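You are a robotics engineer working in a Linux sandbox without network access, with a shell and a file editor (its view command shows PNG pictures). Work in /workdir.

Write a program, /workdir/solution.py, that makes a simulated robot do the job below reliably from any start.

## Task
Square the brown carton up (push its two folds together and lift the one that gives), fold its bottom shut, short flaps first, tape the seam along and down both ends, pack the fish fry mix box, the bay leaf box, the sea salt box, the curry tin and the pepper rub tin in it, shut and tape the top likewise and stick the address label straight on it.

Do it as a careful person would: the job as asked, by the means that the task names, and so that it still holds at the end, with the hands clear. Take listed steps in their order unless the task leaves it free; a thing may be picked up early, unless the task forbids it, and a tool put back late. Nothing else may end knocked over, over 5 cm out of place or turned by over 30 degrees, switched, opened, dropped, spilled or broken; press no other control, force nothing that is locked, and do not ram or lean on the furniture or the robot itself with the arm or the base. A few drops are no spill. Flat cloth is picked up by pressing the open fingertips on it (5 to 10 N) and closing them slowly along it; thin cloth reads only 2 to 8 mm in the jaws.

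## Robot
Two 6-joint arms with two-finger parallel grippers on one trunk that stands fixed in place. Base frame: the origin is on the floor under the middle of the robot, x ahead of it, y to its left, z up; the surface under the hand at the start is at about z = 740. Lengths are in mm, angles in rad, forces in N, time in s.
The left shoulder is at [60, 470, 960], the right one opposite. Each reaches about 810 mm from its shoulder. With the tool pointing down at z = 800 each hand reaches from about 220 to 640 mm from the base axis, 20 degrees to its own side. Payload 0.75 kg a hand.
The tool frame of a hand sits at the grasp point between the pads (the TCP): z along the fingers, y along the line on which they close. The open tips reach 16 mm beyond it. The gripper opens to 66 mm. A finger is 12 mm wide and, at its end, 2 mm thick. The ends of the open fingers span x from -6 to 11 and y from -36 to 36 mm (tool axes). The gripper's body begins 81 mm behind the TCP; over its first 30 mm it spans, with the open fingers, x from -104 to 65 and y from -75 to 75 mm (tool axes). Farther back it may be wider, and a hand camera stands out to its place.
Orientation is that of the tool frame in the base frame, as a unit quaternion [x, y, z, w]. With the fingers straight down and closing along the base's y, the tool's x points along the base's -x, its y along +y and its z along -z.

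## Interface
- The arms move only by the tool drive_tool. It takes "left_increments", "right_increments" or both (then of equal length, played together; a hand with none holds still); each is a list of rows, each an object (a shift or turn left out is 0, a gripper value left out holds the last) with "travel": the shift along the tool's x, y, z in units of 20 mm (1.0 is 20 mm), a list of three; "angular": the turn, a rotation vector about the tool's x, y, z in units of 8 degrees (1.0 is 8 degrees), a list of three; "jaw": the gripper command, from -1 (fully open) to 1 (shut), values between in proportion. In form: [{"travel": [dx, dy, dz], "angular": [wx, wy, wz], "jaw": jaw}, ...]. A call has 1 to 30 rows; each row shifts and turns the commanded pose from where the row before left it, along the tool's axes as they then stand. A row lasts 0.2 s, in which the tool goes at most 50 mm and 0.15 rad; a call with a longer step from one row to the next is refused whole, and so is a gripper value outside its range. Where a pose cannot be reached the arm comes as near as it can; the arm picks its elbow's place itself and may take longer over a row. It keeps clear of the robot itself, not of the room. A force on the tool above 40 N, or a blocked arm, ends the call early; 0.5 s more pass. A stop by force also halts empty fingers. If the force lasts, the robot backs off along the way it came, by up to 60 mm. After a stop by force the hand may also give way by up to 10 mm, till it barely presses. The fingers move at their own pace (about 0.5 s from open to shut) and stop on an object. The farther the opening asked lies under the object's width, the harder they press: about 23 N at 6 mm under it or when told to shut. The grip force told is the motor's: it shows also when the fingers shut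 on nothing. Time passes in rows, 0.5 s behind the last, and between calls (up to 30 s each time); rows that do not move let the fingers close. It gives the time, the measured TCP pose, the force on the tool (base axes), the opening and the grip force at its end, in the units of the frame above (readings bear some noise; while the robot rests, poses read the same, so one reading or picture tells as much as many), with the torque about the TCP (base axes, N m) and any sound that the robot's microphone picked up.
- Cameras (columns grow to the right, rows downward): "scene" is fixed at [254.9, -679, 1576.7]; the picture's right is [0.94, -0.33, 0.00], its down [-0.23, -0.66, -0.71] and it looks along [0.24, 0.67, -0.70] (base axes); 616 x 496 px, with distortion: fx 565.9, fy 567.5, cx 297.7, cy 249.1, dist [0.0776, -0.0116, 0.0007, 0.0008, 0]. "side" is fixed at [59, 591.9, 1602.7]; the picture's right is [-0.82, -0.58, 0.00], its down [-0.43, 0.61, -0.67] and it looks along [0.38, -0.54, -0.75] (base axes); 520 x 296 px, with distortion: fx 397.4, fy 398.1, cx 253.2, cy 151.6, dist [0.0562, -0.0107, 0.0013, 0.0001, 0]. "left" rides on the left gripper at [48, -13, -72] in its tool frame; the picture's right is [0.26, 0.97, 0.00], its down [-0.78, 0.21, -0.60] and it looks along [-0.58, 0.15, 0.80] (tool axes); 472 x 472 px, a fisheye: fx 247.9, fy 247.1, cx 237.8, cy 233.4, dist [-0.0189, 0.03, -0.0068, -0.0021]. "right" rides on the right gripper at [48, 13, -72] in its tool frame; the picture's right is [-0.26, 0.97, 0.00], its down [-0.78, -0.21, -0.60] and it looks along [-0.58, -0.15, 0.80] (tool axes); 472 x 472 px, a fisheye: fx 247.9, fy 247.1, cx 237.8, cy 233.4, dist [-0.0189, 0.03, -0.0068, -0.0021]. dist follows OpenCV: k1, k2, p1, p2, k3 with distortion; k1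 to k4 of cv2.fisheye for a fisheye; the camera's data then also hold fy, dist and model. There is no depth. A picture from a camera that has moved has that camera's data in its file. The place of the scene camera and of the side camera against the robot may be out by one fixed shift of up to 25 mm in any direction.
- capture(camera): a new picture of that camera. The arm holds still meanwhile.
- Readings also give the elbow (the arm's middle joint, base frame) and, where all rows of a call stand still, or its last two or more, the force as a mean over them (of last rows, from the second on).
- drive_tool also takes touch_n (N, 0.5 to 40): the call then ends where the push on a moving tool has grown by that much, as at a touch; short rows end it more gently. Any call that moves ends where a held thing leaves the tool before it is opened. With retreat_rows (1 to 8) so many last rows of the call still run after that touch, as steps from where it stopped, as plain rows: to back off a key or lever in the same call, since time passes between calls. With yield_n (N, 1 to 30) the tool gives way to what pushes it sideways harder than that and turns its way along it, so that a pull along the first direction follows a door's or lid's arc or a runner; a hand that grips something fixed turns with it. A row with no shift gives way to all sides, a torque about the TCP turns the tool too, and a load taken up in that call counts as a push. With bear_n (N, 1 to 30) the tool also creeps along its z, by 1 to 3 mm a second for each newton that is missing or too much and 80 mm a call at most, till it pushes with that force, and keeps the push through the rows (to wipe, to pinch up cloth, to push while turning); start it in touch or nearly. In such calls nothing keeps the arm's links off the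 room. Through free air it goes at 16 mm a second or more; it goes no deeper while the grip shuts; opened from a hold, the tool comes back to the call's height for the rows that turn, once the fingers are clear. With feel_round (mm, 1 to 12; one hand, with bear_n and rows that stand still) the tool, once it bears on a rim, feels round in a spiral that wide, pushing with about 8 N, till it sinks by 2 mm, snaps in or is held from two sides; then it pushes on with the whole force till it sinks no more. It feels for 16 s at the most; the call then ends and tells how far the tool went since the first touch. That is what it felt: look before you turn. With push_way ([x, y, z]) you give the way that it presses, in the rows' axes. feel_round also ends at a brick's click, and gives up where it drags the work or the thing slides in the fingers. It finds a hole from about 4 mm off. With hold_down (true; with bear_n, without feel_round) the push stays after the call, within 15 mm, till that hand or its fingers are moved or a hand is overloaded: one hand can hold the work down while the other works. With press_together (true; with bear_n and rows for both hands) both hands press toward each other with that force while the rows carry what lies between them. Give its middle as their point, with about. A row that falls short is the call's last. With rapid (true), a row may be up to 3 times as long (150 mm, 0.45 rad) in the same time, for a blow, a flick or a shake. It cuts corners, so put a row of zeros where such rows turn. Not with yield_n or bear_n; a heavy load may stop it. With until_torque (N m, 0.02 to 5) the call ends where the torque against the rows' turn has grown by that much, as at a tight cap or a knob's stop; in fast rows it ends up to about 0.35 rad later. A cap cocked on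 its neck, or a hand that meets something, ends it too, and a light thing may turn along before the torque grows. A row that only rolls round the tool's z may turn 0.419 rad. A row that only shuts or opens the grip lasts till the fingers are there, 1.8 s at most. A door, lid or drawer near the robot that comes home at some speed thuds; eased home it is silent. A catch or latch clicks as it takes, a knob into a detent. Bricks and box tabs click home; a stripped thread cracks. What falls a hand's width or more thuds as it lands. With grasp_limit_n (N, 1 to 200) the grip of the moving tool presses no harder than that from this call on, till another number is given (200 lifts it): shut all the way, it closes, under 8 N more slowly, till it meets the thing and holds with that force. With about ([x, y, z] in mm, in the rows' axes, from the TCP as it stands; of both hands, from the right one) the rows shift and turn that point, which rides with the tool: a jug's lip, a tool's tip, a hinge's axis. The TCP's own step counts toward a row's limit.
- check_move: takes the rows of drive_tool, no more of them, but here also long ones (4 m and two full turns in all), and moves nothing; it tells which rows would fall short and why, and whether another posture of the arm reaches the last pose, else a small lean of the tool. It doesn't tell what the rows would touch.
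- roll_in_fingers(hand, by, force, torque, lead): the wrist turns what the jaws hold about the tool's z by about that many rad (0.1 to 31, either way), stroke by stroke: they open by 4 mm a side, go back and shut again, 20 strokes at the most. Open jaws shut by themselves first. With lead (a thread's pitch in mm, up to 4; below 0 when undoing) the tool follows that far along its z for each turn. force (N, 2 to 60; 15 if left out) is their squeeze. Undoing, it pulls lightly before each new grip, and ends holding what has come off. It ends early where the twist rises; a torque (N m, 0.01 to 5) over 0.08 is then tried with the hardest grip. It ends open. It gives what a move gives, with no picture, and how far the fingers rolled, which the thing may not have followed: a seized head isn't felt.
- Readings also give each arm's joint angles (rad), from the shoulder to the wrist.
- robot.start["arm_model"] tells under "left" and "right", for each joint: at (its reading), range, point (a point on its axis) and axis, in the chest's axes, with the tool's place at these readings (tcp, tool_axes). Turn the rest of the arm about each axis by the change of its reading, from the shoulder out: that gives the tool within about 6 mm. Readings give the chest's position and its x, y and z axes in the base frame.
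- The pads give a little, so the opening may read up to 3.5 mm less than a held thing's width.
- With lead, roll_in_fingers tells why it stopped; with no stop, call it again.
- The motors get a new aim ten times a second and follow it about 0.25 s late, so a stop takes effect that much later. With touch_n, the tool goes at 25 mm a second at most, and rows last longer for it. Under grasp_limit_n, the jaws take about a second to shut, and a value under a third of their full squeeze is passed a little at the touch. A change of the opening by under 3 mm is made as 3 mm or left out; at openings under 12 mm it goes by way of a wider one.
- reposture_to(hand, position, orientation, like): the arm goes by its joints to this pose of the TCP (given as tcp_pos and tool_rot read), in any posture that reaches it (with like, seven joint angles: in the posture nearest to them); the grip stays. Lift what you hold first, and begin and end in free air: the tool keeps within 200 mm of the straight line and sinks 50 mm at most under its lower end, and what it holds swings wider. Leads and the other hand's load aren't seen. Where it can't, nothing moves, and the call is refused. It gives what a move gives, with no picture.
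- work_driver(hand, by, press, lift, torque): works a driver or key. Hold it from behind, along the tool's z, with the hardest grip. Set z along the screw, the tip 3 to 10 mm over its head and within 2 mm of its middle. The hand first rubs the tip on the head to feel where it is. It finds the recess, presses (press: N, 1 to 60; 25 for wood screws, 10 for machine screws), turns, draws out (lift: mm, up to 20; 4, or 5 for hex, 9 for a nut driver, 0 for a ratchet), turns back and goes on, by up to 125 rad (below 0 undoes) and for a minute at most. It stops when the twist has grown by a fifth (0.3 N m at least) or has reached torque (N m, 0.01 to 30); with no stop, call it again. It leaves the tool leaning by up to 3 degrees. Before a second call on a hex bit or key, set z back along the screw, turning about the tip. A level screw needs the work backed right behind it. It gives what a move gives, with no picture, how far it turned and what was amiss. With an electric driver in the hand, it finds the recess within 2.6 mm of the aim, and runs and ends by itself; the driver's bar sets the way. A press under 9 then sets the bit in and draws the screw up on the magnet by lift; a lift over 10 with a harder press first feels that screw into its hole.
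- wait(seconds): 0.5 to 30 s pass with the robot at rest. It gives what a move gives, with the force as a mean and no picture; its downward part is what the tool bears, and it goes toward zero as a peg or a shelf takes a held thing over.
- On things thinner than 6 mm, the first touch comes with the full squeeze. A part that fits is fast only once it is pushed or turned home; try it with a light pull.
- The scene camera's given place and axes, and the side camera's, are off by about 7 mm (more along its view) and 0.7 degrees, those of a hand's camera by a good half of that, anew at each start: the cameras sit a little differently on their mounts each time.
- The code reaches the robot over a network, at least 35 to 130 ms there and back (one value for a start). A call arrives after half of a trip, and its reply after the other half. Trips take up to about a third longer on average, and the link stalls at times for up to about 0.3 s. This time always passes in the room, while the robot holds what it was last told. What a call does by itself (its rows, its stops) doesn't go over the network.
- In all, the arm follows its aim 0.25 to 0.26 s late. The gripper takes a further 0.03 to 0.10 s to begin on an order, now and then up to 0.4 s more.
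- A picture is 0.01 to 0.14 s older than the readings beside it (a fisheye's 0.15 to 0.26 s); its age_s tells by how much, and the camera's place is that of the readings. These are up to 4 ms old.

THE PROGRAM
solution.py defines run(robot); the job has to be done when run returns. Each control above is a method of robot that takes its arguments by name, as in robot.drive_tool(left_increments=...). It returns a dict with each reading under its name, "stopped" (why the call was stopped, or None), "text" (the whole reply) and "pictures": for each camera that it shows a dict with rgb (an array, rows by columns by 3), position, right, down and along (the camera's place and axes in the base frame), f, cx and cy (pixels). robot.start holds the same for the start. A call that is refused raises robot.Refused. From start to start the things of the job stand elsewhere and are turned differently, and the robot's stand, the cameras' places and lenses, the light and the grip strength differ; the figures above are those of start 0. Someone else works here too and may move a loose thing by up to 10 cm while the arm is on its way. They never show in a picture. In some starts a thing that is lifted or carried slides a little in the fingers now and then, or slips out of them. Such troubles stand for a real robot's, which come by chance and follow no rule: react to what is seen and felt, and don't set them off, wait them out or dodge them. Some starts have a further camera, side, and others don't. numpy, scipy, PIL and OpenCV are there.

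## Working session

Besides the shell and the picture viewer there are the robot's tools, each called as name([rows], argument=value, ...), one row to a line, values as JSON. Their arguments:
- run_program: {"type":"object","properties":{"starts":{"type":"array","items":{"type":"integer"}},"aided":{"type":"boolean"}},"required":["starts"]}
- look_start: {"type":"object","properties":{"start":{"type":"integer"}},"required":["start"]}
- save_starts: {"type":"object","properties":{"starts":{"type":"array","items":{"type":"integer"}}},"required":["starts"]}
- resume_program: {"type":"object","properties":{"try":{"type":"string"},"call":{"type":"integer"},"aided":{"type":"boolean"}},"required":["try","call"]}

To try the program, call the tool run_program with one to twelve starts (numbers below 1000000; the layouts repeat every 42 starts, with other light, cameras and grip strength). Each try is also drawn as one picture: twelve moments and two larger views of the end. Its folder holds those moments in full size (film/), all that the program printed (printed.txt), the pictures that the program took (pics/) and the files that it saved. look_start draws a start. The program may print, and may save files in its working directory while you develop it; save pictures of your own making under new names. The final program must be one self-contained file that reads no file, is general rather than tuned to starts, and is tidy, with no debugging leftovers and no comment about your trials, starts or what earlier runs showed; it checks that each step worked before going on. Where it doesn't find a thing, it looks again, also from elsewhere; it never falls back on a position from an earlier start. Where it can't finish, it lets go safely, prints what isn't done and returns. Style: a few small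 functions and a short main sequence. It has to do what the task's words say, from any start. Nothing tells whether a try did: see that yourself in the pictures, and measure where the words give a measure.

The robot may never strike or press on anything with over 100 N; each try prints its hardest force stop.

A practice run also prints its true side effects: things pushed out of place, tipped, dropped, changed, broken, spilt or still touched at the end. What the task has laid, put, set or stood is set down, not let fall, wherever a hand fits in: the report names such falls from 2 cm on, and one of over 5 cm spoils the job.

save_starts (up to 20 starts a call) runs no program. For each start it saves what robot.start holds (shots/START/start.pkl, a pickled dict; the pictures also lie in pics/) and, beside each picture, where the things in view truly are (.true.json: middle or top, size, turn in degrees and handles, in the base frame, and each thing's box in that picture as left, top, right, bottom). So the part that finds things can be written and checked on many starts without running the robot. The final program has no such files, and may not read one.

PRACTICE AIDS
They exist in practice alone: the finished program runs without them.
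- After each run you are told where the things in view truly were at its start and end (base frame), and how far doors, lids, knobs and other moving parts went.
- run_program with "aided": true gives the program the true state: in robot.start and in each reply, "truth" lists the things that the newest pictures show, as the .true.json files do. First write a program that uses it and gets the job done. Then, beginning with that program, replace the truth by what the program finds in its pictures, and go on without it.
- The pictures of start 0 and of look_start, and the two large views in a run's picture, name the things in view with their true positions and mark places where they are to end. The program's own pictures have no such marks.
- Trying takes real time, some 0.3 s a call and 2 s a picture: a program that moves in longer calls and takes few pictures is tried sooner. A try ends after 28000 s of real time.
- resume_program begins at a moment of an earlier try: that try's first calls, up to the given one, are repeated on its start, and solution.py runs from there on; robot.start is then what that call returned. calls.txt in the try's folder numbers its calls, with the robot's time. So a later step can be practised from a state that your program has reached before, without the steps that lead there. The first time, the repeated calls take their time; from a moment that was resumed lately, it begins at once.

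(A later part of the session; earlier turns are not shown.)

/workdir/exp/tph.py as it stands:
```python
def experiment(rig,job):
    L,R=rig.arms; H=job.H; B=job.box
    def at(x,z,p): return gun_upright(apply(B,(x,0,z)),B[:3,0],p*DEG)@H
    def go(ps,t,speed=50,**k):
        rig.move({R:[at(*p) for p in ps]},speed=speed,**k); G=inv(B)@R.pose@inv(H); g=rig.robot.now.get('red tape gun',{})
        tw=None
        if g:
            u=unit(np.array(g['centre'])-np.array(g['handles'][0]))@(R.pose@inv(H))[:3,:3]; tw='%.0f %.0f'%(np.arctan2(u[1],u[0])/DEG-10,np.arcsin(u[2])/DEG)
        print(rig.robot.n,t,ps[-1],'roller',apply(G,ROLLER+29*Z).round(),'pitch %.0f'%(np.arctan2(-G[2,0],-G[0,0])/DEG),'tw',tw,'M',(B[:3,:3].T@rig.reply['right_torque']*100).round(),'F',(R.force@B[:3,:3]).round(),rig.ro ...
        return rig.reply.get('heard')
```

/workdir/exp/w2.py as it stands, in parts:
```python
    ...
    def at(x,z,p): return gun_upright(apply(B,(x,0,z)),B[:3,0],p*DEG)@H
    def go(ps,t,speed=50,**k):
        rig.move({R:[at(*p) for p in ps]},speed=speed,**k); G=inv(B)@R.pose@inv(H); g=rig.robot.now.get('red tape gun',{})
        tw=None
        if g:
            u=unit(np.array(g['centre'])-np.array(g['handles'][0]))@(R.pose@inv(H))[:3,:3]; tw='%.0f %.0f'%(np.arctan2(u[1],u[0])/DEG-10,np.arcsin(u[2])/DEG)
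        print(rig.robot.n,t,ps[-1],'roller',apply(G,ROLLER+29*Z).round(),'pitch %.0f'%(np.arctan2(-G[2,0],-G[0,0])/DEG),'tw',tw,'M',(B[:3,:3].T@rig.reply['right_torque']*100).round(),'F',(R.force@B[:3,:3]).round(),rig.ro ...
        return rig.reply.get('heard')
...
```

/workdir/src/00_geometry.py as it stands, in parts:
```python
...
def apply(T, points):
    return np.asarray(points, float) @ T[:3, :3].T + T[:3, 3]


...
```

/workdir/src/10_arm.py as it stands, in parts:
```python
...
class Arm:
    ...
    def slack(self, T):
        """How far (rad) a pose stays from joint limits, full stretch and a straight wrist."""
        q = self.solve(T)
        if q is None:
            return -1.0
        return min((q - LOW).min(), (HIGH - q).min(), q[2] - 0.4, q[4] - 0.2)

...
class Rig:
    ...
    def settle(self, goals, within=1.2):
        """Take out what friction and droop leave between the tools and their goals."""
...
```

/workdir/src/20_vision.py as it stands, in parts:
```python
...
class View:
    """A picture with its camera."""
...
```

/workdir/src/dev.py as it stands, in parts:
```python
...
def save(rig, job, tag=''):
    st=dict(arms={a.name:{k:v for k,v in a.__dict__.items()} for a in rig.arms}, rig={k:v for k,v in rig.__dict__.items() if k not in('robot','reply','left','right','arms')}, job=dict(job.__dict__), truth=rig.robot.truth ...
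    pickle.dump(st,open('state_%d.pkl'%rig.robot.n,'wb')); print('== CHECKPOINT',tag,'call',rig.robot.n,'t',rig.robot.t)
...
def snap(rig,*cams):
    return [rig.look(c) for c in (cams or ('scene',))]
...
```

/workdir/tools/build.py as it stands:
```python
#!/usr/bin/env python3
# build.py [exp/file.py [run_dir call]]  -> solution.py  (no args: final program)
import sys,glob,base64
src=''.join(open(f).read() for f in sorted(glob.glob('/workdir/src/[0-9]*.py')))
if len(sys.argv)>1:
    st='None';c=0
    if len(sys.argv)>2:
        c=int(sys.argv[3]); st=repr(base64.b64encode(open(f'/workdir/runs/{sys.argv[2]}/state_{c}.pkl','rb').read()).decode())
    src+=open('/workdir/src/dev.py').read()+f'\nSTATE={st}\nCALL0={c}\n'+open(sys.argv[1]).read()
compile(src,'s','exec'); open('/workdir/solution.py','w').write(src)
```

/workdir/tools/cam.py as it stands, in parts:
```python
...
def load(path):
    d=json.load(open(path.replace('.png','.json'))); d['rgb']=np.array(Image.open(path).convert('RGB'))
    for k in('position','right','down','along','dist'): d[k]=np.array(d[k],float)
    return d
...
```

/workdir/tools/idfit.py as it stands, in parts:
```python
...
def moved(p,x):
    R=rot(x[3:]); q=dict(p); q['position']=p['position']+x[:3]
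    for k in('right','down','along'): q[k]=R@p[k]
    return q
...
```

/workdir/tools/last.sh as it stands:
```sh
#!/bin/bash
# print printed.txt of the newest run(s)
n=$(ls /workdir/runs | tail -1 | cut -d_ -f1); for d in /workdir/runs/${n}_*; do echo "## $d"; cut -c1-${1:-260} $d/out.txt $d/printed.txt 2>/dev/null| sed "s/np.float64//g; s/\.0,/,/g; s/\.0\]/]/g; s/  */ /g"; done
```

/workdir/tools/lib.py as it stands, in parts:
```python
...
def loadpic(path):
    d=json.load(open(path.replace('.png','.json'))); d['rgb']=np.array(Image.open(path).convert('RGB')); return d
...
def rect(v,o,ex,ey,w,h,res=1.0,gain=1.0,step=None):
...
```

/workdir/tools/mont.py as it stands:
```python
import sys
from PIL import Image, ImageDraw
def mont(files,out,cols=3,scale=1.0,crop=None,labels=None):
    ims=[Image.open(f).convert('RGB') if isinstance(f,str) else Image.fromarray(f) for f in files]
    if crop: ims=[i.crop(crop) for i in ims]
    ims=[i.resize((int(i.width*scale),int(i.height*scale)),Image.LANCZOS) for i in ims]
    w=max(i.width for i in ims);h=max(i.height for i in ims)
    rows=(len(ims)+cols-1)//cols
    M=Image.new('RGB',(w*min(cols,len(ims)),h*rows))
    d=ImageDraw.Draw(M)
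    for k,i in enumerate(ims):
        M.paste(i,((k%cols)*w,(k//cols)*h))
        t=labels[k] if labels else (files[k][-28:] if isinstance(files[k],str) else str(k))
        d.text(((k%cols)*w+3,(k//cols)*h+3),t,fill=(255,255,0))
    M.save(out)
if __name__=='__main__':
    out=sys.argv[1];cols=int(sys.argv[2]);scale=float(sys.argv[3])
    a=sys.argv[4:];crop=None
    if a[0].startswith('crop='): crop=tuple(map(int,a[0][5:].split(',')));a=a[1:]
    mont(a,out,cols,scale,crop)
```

resume_program(try="052_start27", call=104, aided=true)

```text
start 27: the program ran to its end; ended at 181 s after 4 calls; force stops 0; side effects: parcel back bottom is still touched; parcel front bottom is still touched; parcel gun is still touched; picture: runs/068_start27/film.png
truly, at the start (base frame, mm): brown carton middle [395.0, -45.0, 742.0], turned -90.0 degrees; fish fry mix box middle [375.0, 275.0, 772.0], turned 135.0 degrees; brown carton inside top [350.0, -45.0, 828.0], turned -90.0 degrees; bay leaf box middle [482.0, 306.0, 767.0], turned 135.0 degrees; sea salt box middle [483.0, 446.0, 769.0], turned 135.0 degrees; curry tin middle [412.0, 383.0, 772.0], turned 132.0 degrees; pepper rub tin middle [554.0, 368.0, 772.0], turned 132.0 degrees; address label middle [639.0, -430.0, 815.0], turned -90.0 degrees; brown carton front bottom flap middle [301.0, -45.0, 742.0], turned to 0.0 degrees (shut 90.0, open 0.0); brown carton left bottom flap middle [305.0, -10.0, 749.0], turned to 0.0 degrees (shut 90.0, open 0.0); brown carton left wall middle [395.0, -10.0, 749.0], turned to 2.0 degrees (shut 90.0, open 0.0); brown carton back bottom flap middle [301.0, -215.0, 752.0], turned to 0.0 degrees (shut 90.0, open 0.0); brown carton back wall middle [395.0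, -215.0, 752.0], turned to 178.0 degrees (shut 90.0, open 0.0); seasoning board middle [445.0, 339.0, 746.0], turned 132.0 degrees; brown carton left top flap middle [485.0, -10.0, 749.0], turned to 0.0 degrees (shut 90.0, open 0.0); brown carton front top flap middle [489.0, -45.0, 742.0], turned to 0.0 degrees (shut 90.0, open 0.0)
truly, at the end (base frame, mm): brown carton middle [385.0, -136.0, 876.0], turned -19.0 degrees; fish fry mix box middle [375.0, 275.0, 772.0], turned 135.0 degrees; brown carton inside top [414.0, -54.0, 921.0], turned -19.0 degrees; bay leaf box middle [482.0, 306.0, 767.0], turned 135.0 degrees; sea salt box middle [483.0, 446.0, 769.0], turned 135.0 degrees; curry tin middle [412.0, 383.0, 772.0], turned 132.0 degrees; pepper rub tin middle [554.0, 368.0, 772.0], turned 132.0 degrees; address label middle [639.0, -430.0, 815.0], turned -90.0 degrees; brown carton left bottom flap middle [341.0, -29.0, 923.0], turned to 90.0 degrees (shut 90.0, open 0.0); red tape gun middle [439.0, -60.0, 1066.0], turned -17.0 degrees; brown carton left wall middle [301.0, -14.0, 876.0], turned to 88.3 degrees (shut 90.0, open 0.0); brown carton front bottom flap middle [399.0, -95.0, 927.0], turned to 90.3 degrees (shut 90.0, open 0.0); brown carton back bottom flap middle [432.0, -14.0, 927.0], turned to 90.3 degrees (shut 90.0, open 0.0); brown carton back wall middle [447.0, 27.0, 876.0], turned to 91.7 degrees (shut 90.0, open 0.0); brown carton left top flap middle [301.0, -14.0, 786.0], turned to 0.0 degrees (shut 90.0, open 0.0); brown carton right bottom flap middle [490.0, -79.0, 923.0], turned to 90.0 degrees (shut 90.0, open 0.0)
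truly, parts that move: brown carton front bottom flap turns from 90 (shut) to 0 (open) degrees: 0 at the start, 0 to 90.3 on the way, 90.3 at the end; brown carton left bottom flap turns from 90 (shut) to 0 (open) degrees: 0 at the start, 0 to 90 on the way, 90 at the end; brown carton left wall turns from 90 (shut) to 0 (open) degrees: 2 at the start, 2 to 88.3 on the way, 88.3 at the end; brown carton back bottom flap turns from 90 (shut) to 0 (open) degrees: 0 at the start, 0 to 90.3 on the way, 90.3 at the end; brown carton back wall turns from 90 (shut) to 0 (open) degrees: 178 at the start, 91.7 to 178 on the way, 91.7 at the end; brown carton left top flap turns from 90 (shut) to 0 (open) degrees: 0 at the start, 0 to 0 on the way, 0 at the end; brown carton front top flap turns from 90 (shut) to 0 (open) degrees: 0 at the start, 0 to 0 on the way, 0 at the end; brown carton right bottom flap turns from 90 (shut) to 0 (open) degrees: 90 at the start, 90 to 90 on the way, 90 at the end
```

```bash
cd /workdir && tools/last.sh 200 | grep -v ' lift\| at ' | head -20
```

```text
## /workdir/runs/068_start27
105 over (-100, 110, 60) roller [-97. 2. 88.] pitch 62 tw 0 -2 M [ -0. -39. -4.] F [-7. -8. -6.] [385, -136, 876] 21.6 0.87
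 [107] heard: rip
107 press (-100, 48, 40) roller [-101. -3. 60.] pitch 38 tw 2 -1 M [22. 56. 1.] F [-1. -2. 6.] [385, -136, 876] 21.9 0.85
== CHECKPOINT end call 108 t 180.4
```

```bash
cd /workdir && cat > /tmp/a.py <<'EOF'
exec(open('/workdir/tools/lib.py').read())
def V(run,name,st):
    s=pickle.load(open(f'runs/{run}/state_{st}.pkl','rb')); v=View(loadpic(f'runs/{run}/pics/{name}.png')); cam=name.split('_')[1]
    return v.moved(s['rig']['fixed'][cam]@v.T), s['job']['box']
v,B=V('066_start27','239_scene',194)
a=rect(v,apply(B,(124,0,0)),B[:3,1],-Z,200,140,0.4,1.3,10)
b=rect(v,apply(B,(0,0,52.5)),B[:3,0],-B[:3,1],280,140,0.4,1.3,10)
v,B=V('066_start27','238_side',194)
d=rect(v,apply(B,(0,0,52.5)),B[:3,0],-B[:3,1],280,140,0.4,1.3,10)
v,B=V('063_start27','163_side',135)
c=rect(v,apply(B,(-124,0,0)),-B[:3,1],-Z,200,140,0.4,1.3,10)
Image.fromarray(np.vstack([np.hstack([a,b]),np.hstack([c,d])])).save('v/a.png')
EOF
python3 /tmp/a.py
```

```text
(no output)
```

View /workdir/v/a.png

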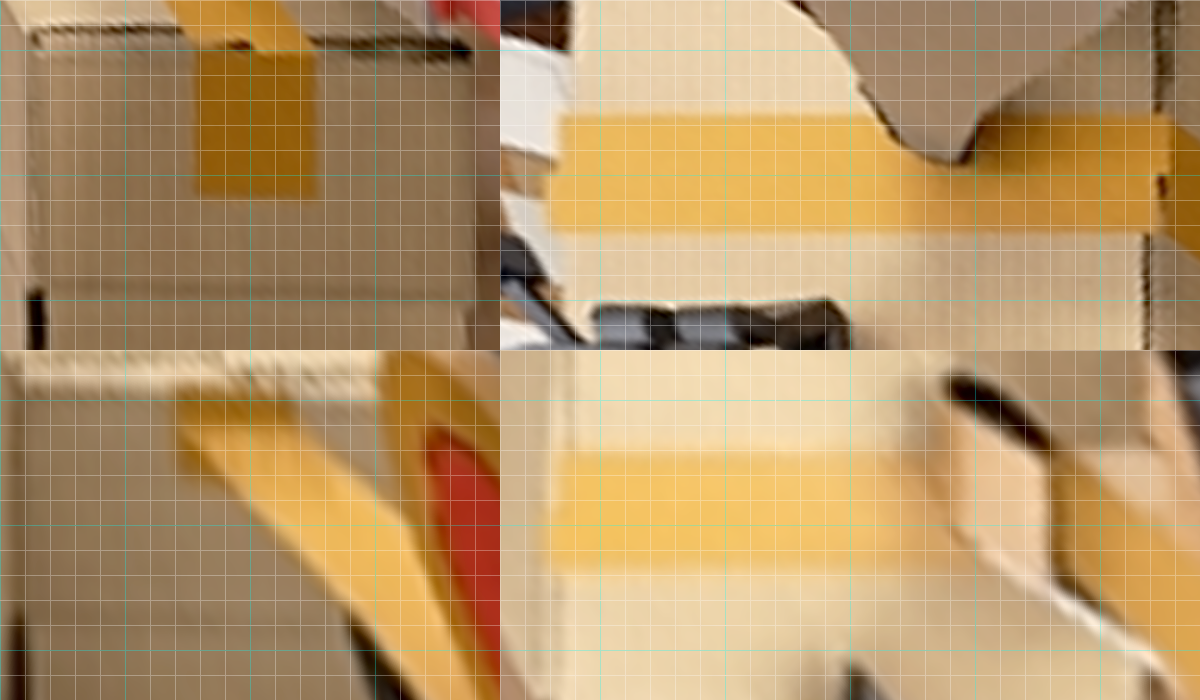

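```bash
cd /workdir; python3 - <<'EOF'
import pickle
s=pickle.load(open('/workdir/runs/068_start27/state_108.pkl','rb'))
print(s['truth']['red tape gun']); print(list(s['truth']))
EOF
cat exp/tph.py > exp/w2.py; cat >> exp/w2.py <<'EOF'
    for z in (12,40):
        go([(-160,z,100)],'pitch',60); rig.settle({R:at(-145,z,100)})
        for x in range(-128,-84,6):
            if go([(x,z+3,100)],'press',30): break
        snap(rig,'side')
        go([(-150,z,100)],'off',30)
    snap(rig,'side')
EOF
python3 tools/build.py exp/w2.py 062_start27 108
```

```text
{'name': 'red tape gun', 'centre': [439.0, -60.0, 1066.0], 'size': [307.0, 125.0, 58.0], 'yaw': -17.0, 'tilt': 90, 'foot_top_z': [923.0, 1208.0], 'handles': [[358.0, -35.0, 1108.0]]}
['brown carton', 'fish fry mix box', 'brown carton inside', 'bay leaf box', 'sea salt box', 'curry tin', 'pepper rub tin', 'address label', 'brown carton front bottom flap', 'brown carton left bottom flap', 'brown carton left wall', 'brown carton back bottom flap', 'brown carton back wall', 'seasoning board', 'brown carton left top flap', 'brown carton front top flap', 'brown carton back top flap', 'red tape gun', 'brown carton right bottom flap', 'brown carton right top flap', 'label feeder', 'brown carton right wall']
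```

resume_program(try="062_start27", call=108, aided=true)

```text
start 27: the program ran to its end; ended at 217 s after 27 calls; force stops 0; side effects: parcel back bottom is still touched; parcel front bottom is still touched; parcel gun is still touched; picture: runs/069_start27/film.png
truly, at the start (base frame, mm): brown carton middle [395.0, -45.0, 742.0], turned -90.0 degrees; fish fry mix box middle [375.0, 275.0, 772.0], turned 135.0 degrees; brown carton inside top [350.0, -45.0, 828.0], turned -90.0 degrees; bay leaf box middle [482.0, 306.0, 767.0], turned 135.0 degrees; sea salt box middle [483.0, 446.0, 769.0], turned 135.0 degrees; curry tin middle [412.0, 383.0, 772.0], turned 132.0 degrees; pepper rub tin middle [554.0, 368.0, 772.0], turned 132.0 degrees; address label middle [639.0, -430.0, 815.0], turned -90.0 degrees; brown carton front bottom flap middle [301.0, -45.0, 742.0], turned to 0.0 degrees (shut 90.0, open 0.0); brown carton left bottom flap middle [305.0, -10.0, 749.0], turned to 0.0 degrees (shut 90.0, open 0.0); brown carton left wall middle [395.0, -10.0, 749.0], turned to 2.0 degrees (shut 90.0, open 0.0); brown carton back bottom flap middle [301.0, -215.0, 752.0], turned to 0.0 degrees (shut 90.0, open 0.0); brown carton back wall middle [395.0, -215.0, 752.0], turned to 178.0 degrees (shut 90.0, open 0.0); seasoning board middle [445.0, 339.0, 746.0], turned 132.0 degrees; brown carton left top flap middle [485.0, -10.0, 749.0], turned to 0.0 degrees (shut 90.0, open 0.0); brown carton front top flap middle [489.0, -45.0, 742.0], turned to 0.0 degrees (shut 90.0, open 0.0)
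truly, at the end (base frame, mm): brown carton middle [369.0, -209.0, 876.0], turned -37.0 degrees; fish fry mix box middle [375.0, 275.0, 772.0], turned 135.0 degrees; brown carton inside top [422.0, -140.0, 921.0], turned -37.0 degrees; bay leaf box middle [482.0, 306.0, 767.0], turned 135.0 degrees; sea salt box middle [483.0, 446.0, 769.0], turned 135.0 degrees; curry tin middle [412.0, 383.0, 772.0], turned 132.0 degrees; pepper rub tin middle [554.0, 368.0, 772.0], turned 132.0 degrees; address label middle [639.0, -430.0, 815.0], turned -90.0 degrees; brown carton left bottom flap middle [361.0, -95.0, 923.0], turned to 90.0 degrees (shut 90.0, open 0.0); brown carton left wall middle [327.0, -68.0, 876.0], turned to 88.2 degrees (shut 90.0, open 0.0); red tape gun middle [610.0, -268.0, 1044.0], turned 110.0 degrees; brown carton front bottom flap middle [396.0, -175.0, 927.0], turned to 90.3 degrees (shut 90.0, open 0.0); brown carton back bottom flap middle [453.0, -109.0, 927.0], turned to 90.3 degrees (shut 90.0, open 0.0); brown carton back wall middle [479.0, -74.0, 876.0], turned to 91.8 degrees (shut 90.0, open 0.0); brown carton left top flap middle [327.0, -68.0, 786.0], turned to 0.0 degrees (shut 90.0, open 0.0); brown carton right bottom flap middle [487.0, -188.0, 923.0], turned to 90.0 degrees (shut 90.0, open 0.0)
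truly, parts that move: brown carton front bottom flap turns from 90 (shut) to 0 (open) degrees: 0 at the start, 0 to 90.3 on the way, 90.3 at the end; brown carton left bottom flap turns from 90 (shut) to 0 (open) degrees: 0 at the start, 0 to 90 on the way, 90 at the end; brown carton left wall turns from 90 (shut) to 0 (open) degrees: 2 at the start, 2 to 88.2 on the way, 88.2 at the end; brown carton back bottom flap turns from 90 (shut) to 0 (open) degrees: 0 at the start, 0 to 90.3 on the way, 90.3 at the end; brown carton back wall turns from 90 (shut) to 0 (open) degrees: 178 at the start, 91.8 to 178 on the way, 91.8 at the end; brown carton left top flap turns from 90 (shut) to 0 (open) degrees: 0 at the start, 0 to 0 on the way, 0 at the end; brown carton front top flap turns from 90 (shut) to 0 (open) degrees: 0 at the start, 0 to 0 on the way, 0 at the end; brown carton right bottom flap turns from 90 (shut) to 0 (open) degrees: 90 at the start, 90 to 90 on the way, 90 at the end
```

```bash
cd /workdir && tools/last.sh 200
```

```text
## /workdir/runs/069_start27
109 pitch (-160, 12, 100) roller [-169. -3. 15.] pitch 98 tw -0 1 M [-12. 3. -1.] F [ 7. 8. -9.] [369, -209, 876] 21.9 0.74
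112 press (-128, 15, 100) roller [-139. -5. 13.] pitch 98 tw -1 1 M [-3. -8. 16.] F [-11. -11. -1.] [369, -209, 876] 21.9 0.84
113 press (-122, 15, 100) roller [-139. -4. 12.] pitch 98 tw -0 1 M [-3. 4. 9.] F [-12. -11. -1.] [369, -209, 876] 21.9 0.83
114 press (-116, 15, 100) roller [-138. -2. 13.] pitch 98 tw -0 0 M [-4. 18. 10.] F [-12. -11. -1.] [369, -209, 876] 21.9 0.82
115 press (-110, 15, 100) roller [-136. -1. 13.] pitch 97 tw 0 1 M [ 2. 37. 8.] F [-12. -9. -2.] [369, -209, 876] 21.9 0.81
116 press (-104, 15, 100) roller [-134. -0. 13.] pitch 97 tw 1 0 M [-6. 47. 9.] F [-12. -10. -2.] [369, -209, 876] 21.9 0.8
117 press (-98, 15, 100) roller [-131. -0. 12.] pitch 96 tw 2 0 M [-1. 58. 13.] F [-14. -10. -2.] [369, -209, 876] 22.1 0.78
118 press (-92, 15, 100) roller [-126. -1. 13.] pitch 96 tw 3 -0 M [-4. 66. 12.] F [-13. -9. -3.] [369, -209, 876] 22.3 0.77
 [119] heard: rip
119 press (-86, 15, 100) roller [-122. -0. 12.] pitch 96 tw 5 -1 M [-6. 64. 14.] F [-13. -9. -2.] [369, -209, 876] 22.8 0.76
121 off (-150, 12, 100) roller [-156. -5. 18.] pitch 98 tw 0 -2 M [ 3. 9. -13.] F [ 9. 9. -8.] [369, -209, 876] 21.9 0.78
122 pitch (-160, 40, 100) roller [-166. -6. 48.] pitch 98 tw -0 -2 M [-15. 6. -2.] F [11. 11. -8.] [369, -209, 876] 21.9 0.64
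125 press (-128, 43, 100) roller [-140. -7. 41.] pitch 98 tw -0 -3 M [-1. -9. 14.] F [-12. -11. -1.] [369, -209, 876] 21.6 0.77
126 press (-122, 43, 100) roller [-140. -5. 40.] pitch 98 tw -0 -4 M [-2. 12. 11.] F [-12. -13. -1.] [369, -209, 876] 21.6 0.8
127 press (-116, 43, 100) roller [-138. -4. 40.] pitch 98 tw -0 -3 M [-6. 28. 6.] F [-13. -12. -0.] [369, -209, 876] 21.9 0.82
128 press (-110, 43, 100) roller [-137. -3. 40.] pitch 97 tw 0 -3 M [-2. 36. 8.] F [-13. -10. -1.] [369, -209, 876] 21.9 0.84
129 press (-104, 43, 100) roller [-135. -2. 40.] pitch 97 tw 1 -4 M [-5. 50. 15.] F [-12. -10. -1.] [369, -209, 876] 21.9 0.86
130 press (-98, 43, 100) roller [-130. -1. 41.] pitch 97 tw 3 -4 M [-3. 64. 15.] F [-13. -11. -1.] [369, -209, 876] 22.3 0.85
131 press (-92, 43, 100) roller [-125. -0. 40.] pitch 97 tw 4 -4 M [-3. 63. 9.] F [-14. -9. -1.] [369, -209, 876] 22.5 0.84
132 press (-86, 43, 100) roller [-121. -0. 39.] pitch 97 tw 5 -4 M [-2. 70. 15.] F [-14. -10. -1.] [369, -209, 876] 22.8 0.83
134 off (-150, 40, 100) roller [-156. -6. 46.] pitch 98 tw 1 -5 M [ 1. 7. -9.] F [10. 11. -9.] [369, -209, 876] 21.6 0.69
== CHECKPOINT end call 135 t 216.9
```

```bash
cd /workdir; cat exp/tph.py > exp/w4.py; cat >> exp/w4.py <<'EOF'
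    for p in [(128,5,28),(134,-10,28),(134,-20,28),(134,-30,28)]+[(134,-30,q) for q in (36,42,48,54,60,66)]+[(150,-30,66),(170,-30,66),(170,-30,80),(190,0,80),(220,30,80),(220,70,80),(220,110,80),(220,150,80)]:
        if R.slack(at(*p))<-0.1: print('skip',p); continue
        h=go([p],'cut',50)
        if h and 'snap' in str(h): break
    snap(rig,'scene'); go([(180,40,55)],'away'); snap(rig,'scene')
EOF
python3 tools/build.py exp/w4.py 057_start27 141
```

```text
(no output)
```

resume_program(try="057_start27", call=141, aided=true)

```text
start 27: the program ran to its end; ended at 237 s after 17 calls; force stops 0; side effects: parcel back bottom is still touched; parcel gun is still touched; picture: runs/070_start27/film.png
truly, at the start (base frame, mm): brown carton middle [395.0, -45.0, 742.0], turned -90.0 degrees; fish fry mix box middle [375.0, 275.0, 772.0], turned 135.0 degrees; brown carton inside top [350.0, -45.0, 828.0], turned -90.0 degrees; bay leaf box middle [482.0, 306.0, 767.0], turned 135.0 degrees; sea salt box middle [483.0, 446.0, 769.0], turned 135.0 degrees; curry tin middle [412.0, 383.0, 772.0], turned 132.0 degrees; pepper rub tin middle [554.0, 368.0, 772.0], turned 132.0 degrees; address label middle [639.0, -430.0, 815.0], turned -90.0 degrees; brown carton front bottom flap middle [301.0, -45.0, 742.0], turned to 0.0 degrees (shut 90.0, open 0.0); brown carton left bottom flap middle [305.0, -10.0, 749.0], turned to 0.0 degrees (shut 90.0, open 0.0); brown carton left wall middle [395.0, -10.0, 749.0], turned to 2.0 degrees (shut 90.0, open 0.0); brown carton back bottom flap middle [301.0, -215.0, 752.0], turned to 0.0 degrees (shut 90.0, open 0.0); brown carton back wall middle [395.0, -215.0, 752.0], turned to 178.0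 degrees (shut 90.0, open 0.0); seasoning board middle [445.0, 339.0, 746.0], turned 132.0 degrees; brown carton left top flap middle [485.0, -10.0, 749.0], turned to 0.0 degrees (shut 90.0, open 0.0); brown carton front top flap middle [489.0, -45.0, 742.0], turned to 0.0 degrees (shut 90.0, open 0.0)
truly, at the end (base frame, mm): brown carton middle [392.0, -141.0, 876.0], turned -18.0 degrees; fish fry mix box middle [375.0, 275.0, 772.0], turned 135.0 degrees; brown carton inside top [418.0, -58.0, 921.0], turned -18.0 degrees; bay leaf box middle [482.0, 306.0, 767.0], turned 135.0 degrees; sea salt box middle [483.0, 446.0, 769.0], turned 135.0 degrees; curry tin middle [412.0, 383.0, 772.0], turned 132.0 degrees; pepper rub tin middle [554.0, 368.0, 772.0], turned 132.0 degrees; address label middle [639.0, -430.0, 815.0], turned -90.0 degrees; brown carton back bottom flap middle [436.0, -18.0, 927.0], turned to 90.2 degrees (shut 90.0, open 0.0); brown carton back wall middle [449.0, 23.0, 876.0], turned to 91.7 degrees (shut 90.0, open 0.0); red tape gun middle [208.0, 15.0, 1034.0], turned -24.0 degrees; brown carton right bottom flap middle [496.0, -82.0, 923.0], turned to 89.9 degrees (shut 90.0, open 0.0); brown carton left bottom flap middle [345.0, -36.0, 923.0], turned to 89.9 degrees (shut 90.0, open 0.0); brown carton front bottom flap middle [405.0, -100.0, 927.0], turned to 90.2 degrees (shut 90.0, open 0.0); brown carton left wall middle [305.0, -22.0, 876.0], turned to 88.3 degrees (shut 90.0, open 0.0); brown carton right wall middle [536.0, -96.0, 876.0], turned to 88.3 degrees (shut 90.0, open 0.0)
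truly, parts that move: brown carton front bottom flap turns from 90 (shut) to 0 (open) degrees: 0 at the start, 0 to 90.3 on the way, 90.2 at the end; brown carton left bottom flap turns from 90 (shut) to 0 (open) degrees: 0 at the start, 0 to 90 on the way, 89.9 at the end; brown carton left wall turns from 90 (shut) to 0 (open) degrees: 2 at the start, 2 to 88.3 on the way, 88.3 at the end; brown carton back bottom flap turns from 90 (shut) to 0 (open) degrees: 0 at the start, 0 to 90.3 on the way, 90.2 at the end; brown carton back wall turns from 90 (shut) to 0 (open) degrees: 178 at the start, 91.7 to 178 on the way, 91.7 at the end; brown carton left top flap turns from 90 (shut) to 0 (open) degrees: 0 at the start, 0 to 0 on the way, 0 at the end; brown carton front top flap turns from 90 (shut) to 0 (open) degrees: 0 at the start, 0 to 0 on the way, 0 at the end; brown carton right bottom flap turns from 90 (shut) to 0 (open) degrees: 90 at the start, 89.9 to 90 on the way, 89.9 at the end
```

```bash
cd /workdir && tools/last.sh 200
```

```text
## /workdir/runs/070_start27
142 cut (128, 5, 28) roller [126. 3. -1.] pitch 28 tw -6 1 M [ 19. -34. 1.] F [ 0. -1. 0.] [385, -136, 876] 23.0 0.18
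143 cut (134, -10, 28) roller [131. 4. -15.] pitch 28 tw -6 1 M [ 25. -29. -2.] F [-0. -2. 0.] [385, -136, 876] 23.0 0.15
144 cut (134, -20, 28) roller [132. 4. -26.] pitch 28 tw -6 1 M [ 22. -35. 2.] F [ 0. -1. 0.] [385, -136, 876] 23.0 0.15
145 cut (134, -30, 28) roller [131. 6. -38.] pitch 28 tw -6 1 M [ 21. -34. 3.] F [0. 2. 2.] [385, -136, 876] 23.0 0.15
146 cut (134, -30, 36) roller [135. 6. -47.] pitch 35 tw -6 1 M [ 16. -12. -7.] F [ 0. -6. -10.] [385, -136, 876] 23.0 0.16
147 cut (134, -30, 42) roller [136. 6. -46.] pitch 41 tw -6 1 M [ 15. -17. -6.] F [ 1. -7. -10.] [385, -136, 876] 23.0 0.17
148 cut (134, -30, 48) roller [144. 5. -48.] pitch 47 tw -6 1 M [ 16. -23. -20.] F [ 3. -7. -11.] [385, -136, 876] 23.0 0.18
149 cut (134, -30, 54) roller [153. 4. -46.] pitch 53 tw -6 2 M [ 13. -34. -15.] F [ 6. -6. -9.] [385, -136, 876] 23.0 0.19
150 cut (134, -30, 60) roller [160. 5. -43.] pitch 59 tw -6 3 M [ 3. -43. -10.] F [ 6. 1. -5.] [389, -139, 876] 23.0 0.19
151 cut (134, -30, 66) roller [167. 2. -40.] pitch 65 tw -5 4 M [ 21. -30. -18.] F [ 9. 4. -3.] [391, -139, 876] 23.0 0.2
152 cut (150, -30, 66) roller [167. 2. -39.] pitch 66 tw -5 3 M [ -7. -37. 12.] F [ 4. -2. -4.] [391, -139, 876] 23.0 0.15
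153 cut (170, -30, 66) roller [170. 4. -42.] pitch 66 tw -5 1 M [-14. -26. 7.] F [-1. -5. -7.] [391, -139, 876] 22.8 0.09
154 cut (170, -30, 80) roller [198. 4. -36.] pitch 79 tw -3 2 M [ 28. -24. -42.] F [ 8. 4. -1.] [391, -141, 876] 22.1 0.1
 [155] heard: snap
155 cut (190, 0, 80) roller [189. 8. -20.] pitch 80 tw -3 -0 M [-18. -21. 8.] F [ -1. -5. -11.] [392, -141, 876] 22.1 0.04
157 away (180, 40, 55) roller [179. 11. 15.] pitch 55 tw -2 0 M [-12. -41. -1.] F [ -1. 1. -11.] [392, -141, 876] 22.1 0.06
== CHECKPOINT end call 158 t 236.9
```

```bash
cd /workdir && cat exp/tph.py > exp/w4.py; cat >> exp/w4.py <<'EOF'
    for p in [(140,5,28),(165,5,28)]+[(168,5,q) for q in (40,50,60,66,72,78,84,90)]+[(180,5,90),(195,5,90),(210,5,90),(210,30,90),(210,60,90),(210,90,80),(210,120,70),(210,150,70)]:
        if R.slack(at(*p))<-0.1: print('skip',p); continue
        h=go([p],'cut',50)
        if h and 'snap' in str(h): break
EOF
python3 tools/build.py exp/w4.py 057_start27 141
```

```text
(no output)
```

resume_program(try="057_start27", call=141, aided=true)

```text
start 27: the program ran to its end; ended at 239 s after 16 calls; force stops 0; side effects: parcel back bottom is still touched; parcel gun is still touched; picture: runs/071_start27/film.png
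truly, at the start (base frame, mm): brown carton middle [395.0, -45.0, 742.0], turned -90.0 degrees; fish fry mix box middle [375.0, 275.0, 772.0], turned 135.0 degrees; brown carton inside top [350.0, -45.0, 828.0], turned -90.0 degrees; bay leaf box middle [482.0, 306.0, 767.0], turned 135.0 degrees; sea salt box middle [483.0, 446.0, 769.0], turned 135.0 degrees; curry tin middle [412.0, 383.0, 772.0], turned 132.0 degrees; pepper rub tin middle [554.0, 368.0, 772.0], turned 132.0 degrees; address label middle [639.0, -430.0, 815.0], turned -90.0 degrees; brown carton front bottom flap middle [301.0, -45.0, 742.0], turned to 0.0 degrees (shut 90.0, open 0.0); brown carton left bottom flap middle [305.0, -10.0, 749.0], turned to 0.0 degrees (shut 90.0, open 0.0); brown carton left wall middle [395.0, -10.0, 749.0], turned to 2.0 degrees (shut 90.0, open 0.0); brown carton back bottom flap middle [301.0, -215.0, 752.0], turned to 0.0 degrees (shut 90.0, open 0.0); brown carton back wall middle [395.0, -215.0, 752.0], turned to 178.0 degrees (shut 90.0, open 0.0); seasoning board middle [445.0, 339.0, 746.0], turned 132.0 degrees; brown carton left top flap middle [485.0, -10.0, 749.0], turned to 0.0 degrees (shut 90.0, open 0.0); brown carton front top flap middle [489.0, -45.0, 742.0], turned to 0.0 degrees (shut 90.0, open 0.0)
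truly, at the end (base frame, mm): brown carton middle [385.0, -136.0, 876.0], turned -19.0 degrees; fish fry mix box middle [375.0, 275.0, 772.0], turned 135.0 degrees; brown carton inside top [413.0, -54.0, 921.0], turned -19.0 degrees; bay leaf box middle [482.0, 306.0, 767.0], turned 135.0 degrees; sea salt box middle [483.0, 446.0, 769.0], turned 135.0 degrees; curry tin middle [412.0, 383.0, 772.0], turned 132.0 degrees; pepper rub tin middle [554.0, 368.0, 772.0], turned 132.0 degrees; address label middle [639.0, -430.0, 815.0], turned -90.0 degrees; brown carton back bottom flap middle [432.0, -15.0, 927.0], turned to 90.2 degrees (shut 90.0, open 0.0); brown carton back wall middle [446.0, 26.0, 876.0], turned to 91.7 degrees (shut 90.0, open 0.0); red tape gun middle [242.0, 6.0, 1085.0], turned -42.0 degrees; brown carton right bottom flap middle [490.0, -80.0, 923.0], turned to 89.9 degrees (shut 90.0, open 0.0); brown carton left bottom flap middle [341.0, -30.0, 923.0], turned to 89.9 degrees (shut 90.0, open 0.0); brown carton front bottom flap middle [399.0, -96.0, 927.0], turned to 90.2 degrees (shut 90.0, open 0.0); brown carton right wall middle [531.0, -95.0, 876.0], turned to 88.3 degrees (shut 90.0, open 0.0); brown carton left wall middle [301.0, -15.0, 876.0], turned to 88.3 degrees (shut 90.0, open 0.0)
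truly, parts that move: brown carton front bottom flap turns from 90 (shut) to 0 (open) degrees: 0 at the start, 0 to 90.2 on the way, 90.2 at the end; brown carton left bottom flap turns from 90 (shut) to 0 (open) degrees: 0 at the start, 0 to 90 on the way, 89.9 at the end; brown carton left wall turns from 90 (shut) to 0 (open) degrees: 2 at the start, 2 to 88.3 on the way, 88.3 at the end; brown carton back bottom flap turns from 90 (shut) to 0 (open) degrees: 0 at the start, 0 to 90.2 on the way, 90.2 at the end; brown carton back wall turns from 90 (shut) to 0 (open) degrees: 178 at the start, 91.7 to 178 on the way, 91.7 at the end; brown carton left top flap turns from 90 (shut) to 0 (open) degrees: 0 at the start, 0 to 0 on the way, 0 at the end; brown carton front top flap turns from 90 (shut) to 0 (open) degrees: 0 at the start, 0 to 0 on the way, 0 at the end; brown carton right bottom flap turns from 90 (shut) to 0 (open) degrees: 90 at the start, 89.9 to 90 on the way, 89.9 at the end
```

```bash
cd /workdir && tools/last.sh 200
```

```text
## /workdir/runs/071_start27
142 cut (140, 5, 28) roller [139. 3. -0.] pitch 28 tw -6 1 M [ 12. -36. 3.] F [ 0. -1. 0.] [385, -136, 876] 23.0 0.14
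143 cut (165, 5, 28) roller [163. 7. -4.] pitch 28 tw -6 1 M [-11. -43. 2.] F [-1. 4. -1.] [385, -136, 876] 23.0 0.06
144 cut (168, 5, 40) roller [168. 8. -16.] pitch 39 tw -6 1 M [ 18. -16. -9.] F [ 1. -3. -10.] [385, -136, 876] 23.0 0.07
145 cut (168, 5, 50) roller [167. 7. -16.] pitch 49 tw -3 -1 M [ 19. -17. -7.] F [ 1. -6. -9.] [385, -136, 876] 22.1 0.08
146 cut (168, 5, 60) roller [168. 8. -16.] pitch 59 tw -2 -1 M [ 16. -12. -9.] F [ 0. -3. -9.] [385, -136, 876] 22.1 0.1
147 cut (168, 5, 66) roller [170. 8. -15.] pitch 65 tw -3 -1 M [ -5. -16. -6.] F [ 1. -5. -10.] [385, -136, 876] 22.1 0.1
148 cut (168, 5, 72) roller [172. 9. -16.] pitch 71 tw -2 -1 M [21. -2. -1.] F [ 1. -2. -10.] [385, -136, 876] 22.1 0.11
149 cut (168, 5, 78) roller [179. 7. -10.] pitch 77 tw -2 -1 M [ 3. -9. 1.] F [ 3. 0. -5.] [385, -136, 876] 22.1 0.11
150 cut (168, 5, 84) roller [186. 5. -4.] pitch 84 tw -3 0 M [ 0. -22. -6.] F [ 5. 2. -2.] [385, -136, 876] 22.1 0.11
151 cut (168, 5, 90) roller [187. 2. 4.] pitch 89 tw -2 0 M [ 19. -30. -13.] F [6. 5. 3.] [385, -136, 876] 22.1 0.11
152 cut (180, 5, 90) roller [186. 0. 6.] pitch 90 tw -2 1 M [ -6. -32. 7.] F [ 1. -0. 1.] [385, -136, 876] 22.1 0.08
153 cut (195, 5, 90) roller [196. 2. 2.] pitch 90 tw -1 1 M [-20. -14. 4.] F [-0. -2. -1.] [385, -136, 876] 22.1 0.03
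154 cut (210, 5, 90) roller [209. 3. -2.] pitch 90 tw -1 0 M [-17. -13. 9.] F [-1. -4. -4.] [385, -136, 876] 21.9 -0.01
155 cut (210, 30, 90) roller [208. 9. 8.] pitch 90 tw -2 0 M [-14. -8. -9.] F [ -1. -2. -11.] [385, -136, 876] 21.9 -0.01
156 cut (210, 60, 90) roller [208. 9. 35.] pitch 90 tw -2 0 M [-18. -7. -2.] F [ -0. 0. -11.] [385, -136, 876] 21.9 -0.01
 [157] heard: snap
157 cut (210, 90, 80) roller [209. 9. 64.] pitch 80 tw -1 -0 M [-17. -29. -1.] F [ -1. -0. -11.] [385, -136, 876] 21.9 -0.01
== CHECKPOINT end call 157 t 238.5
```

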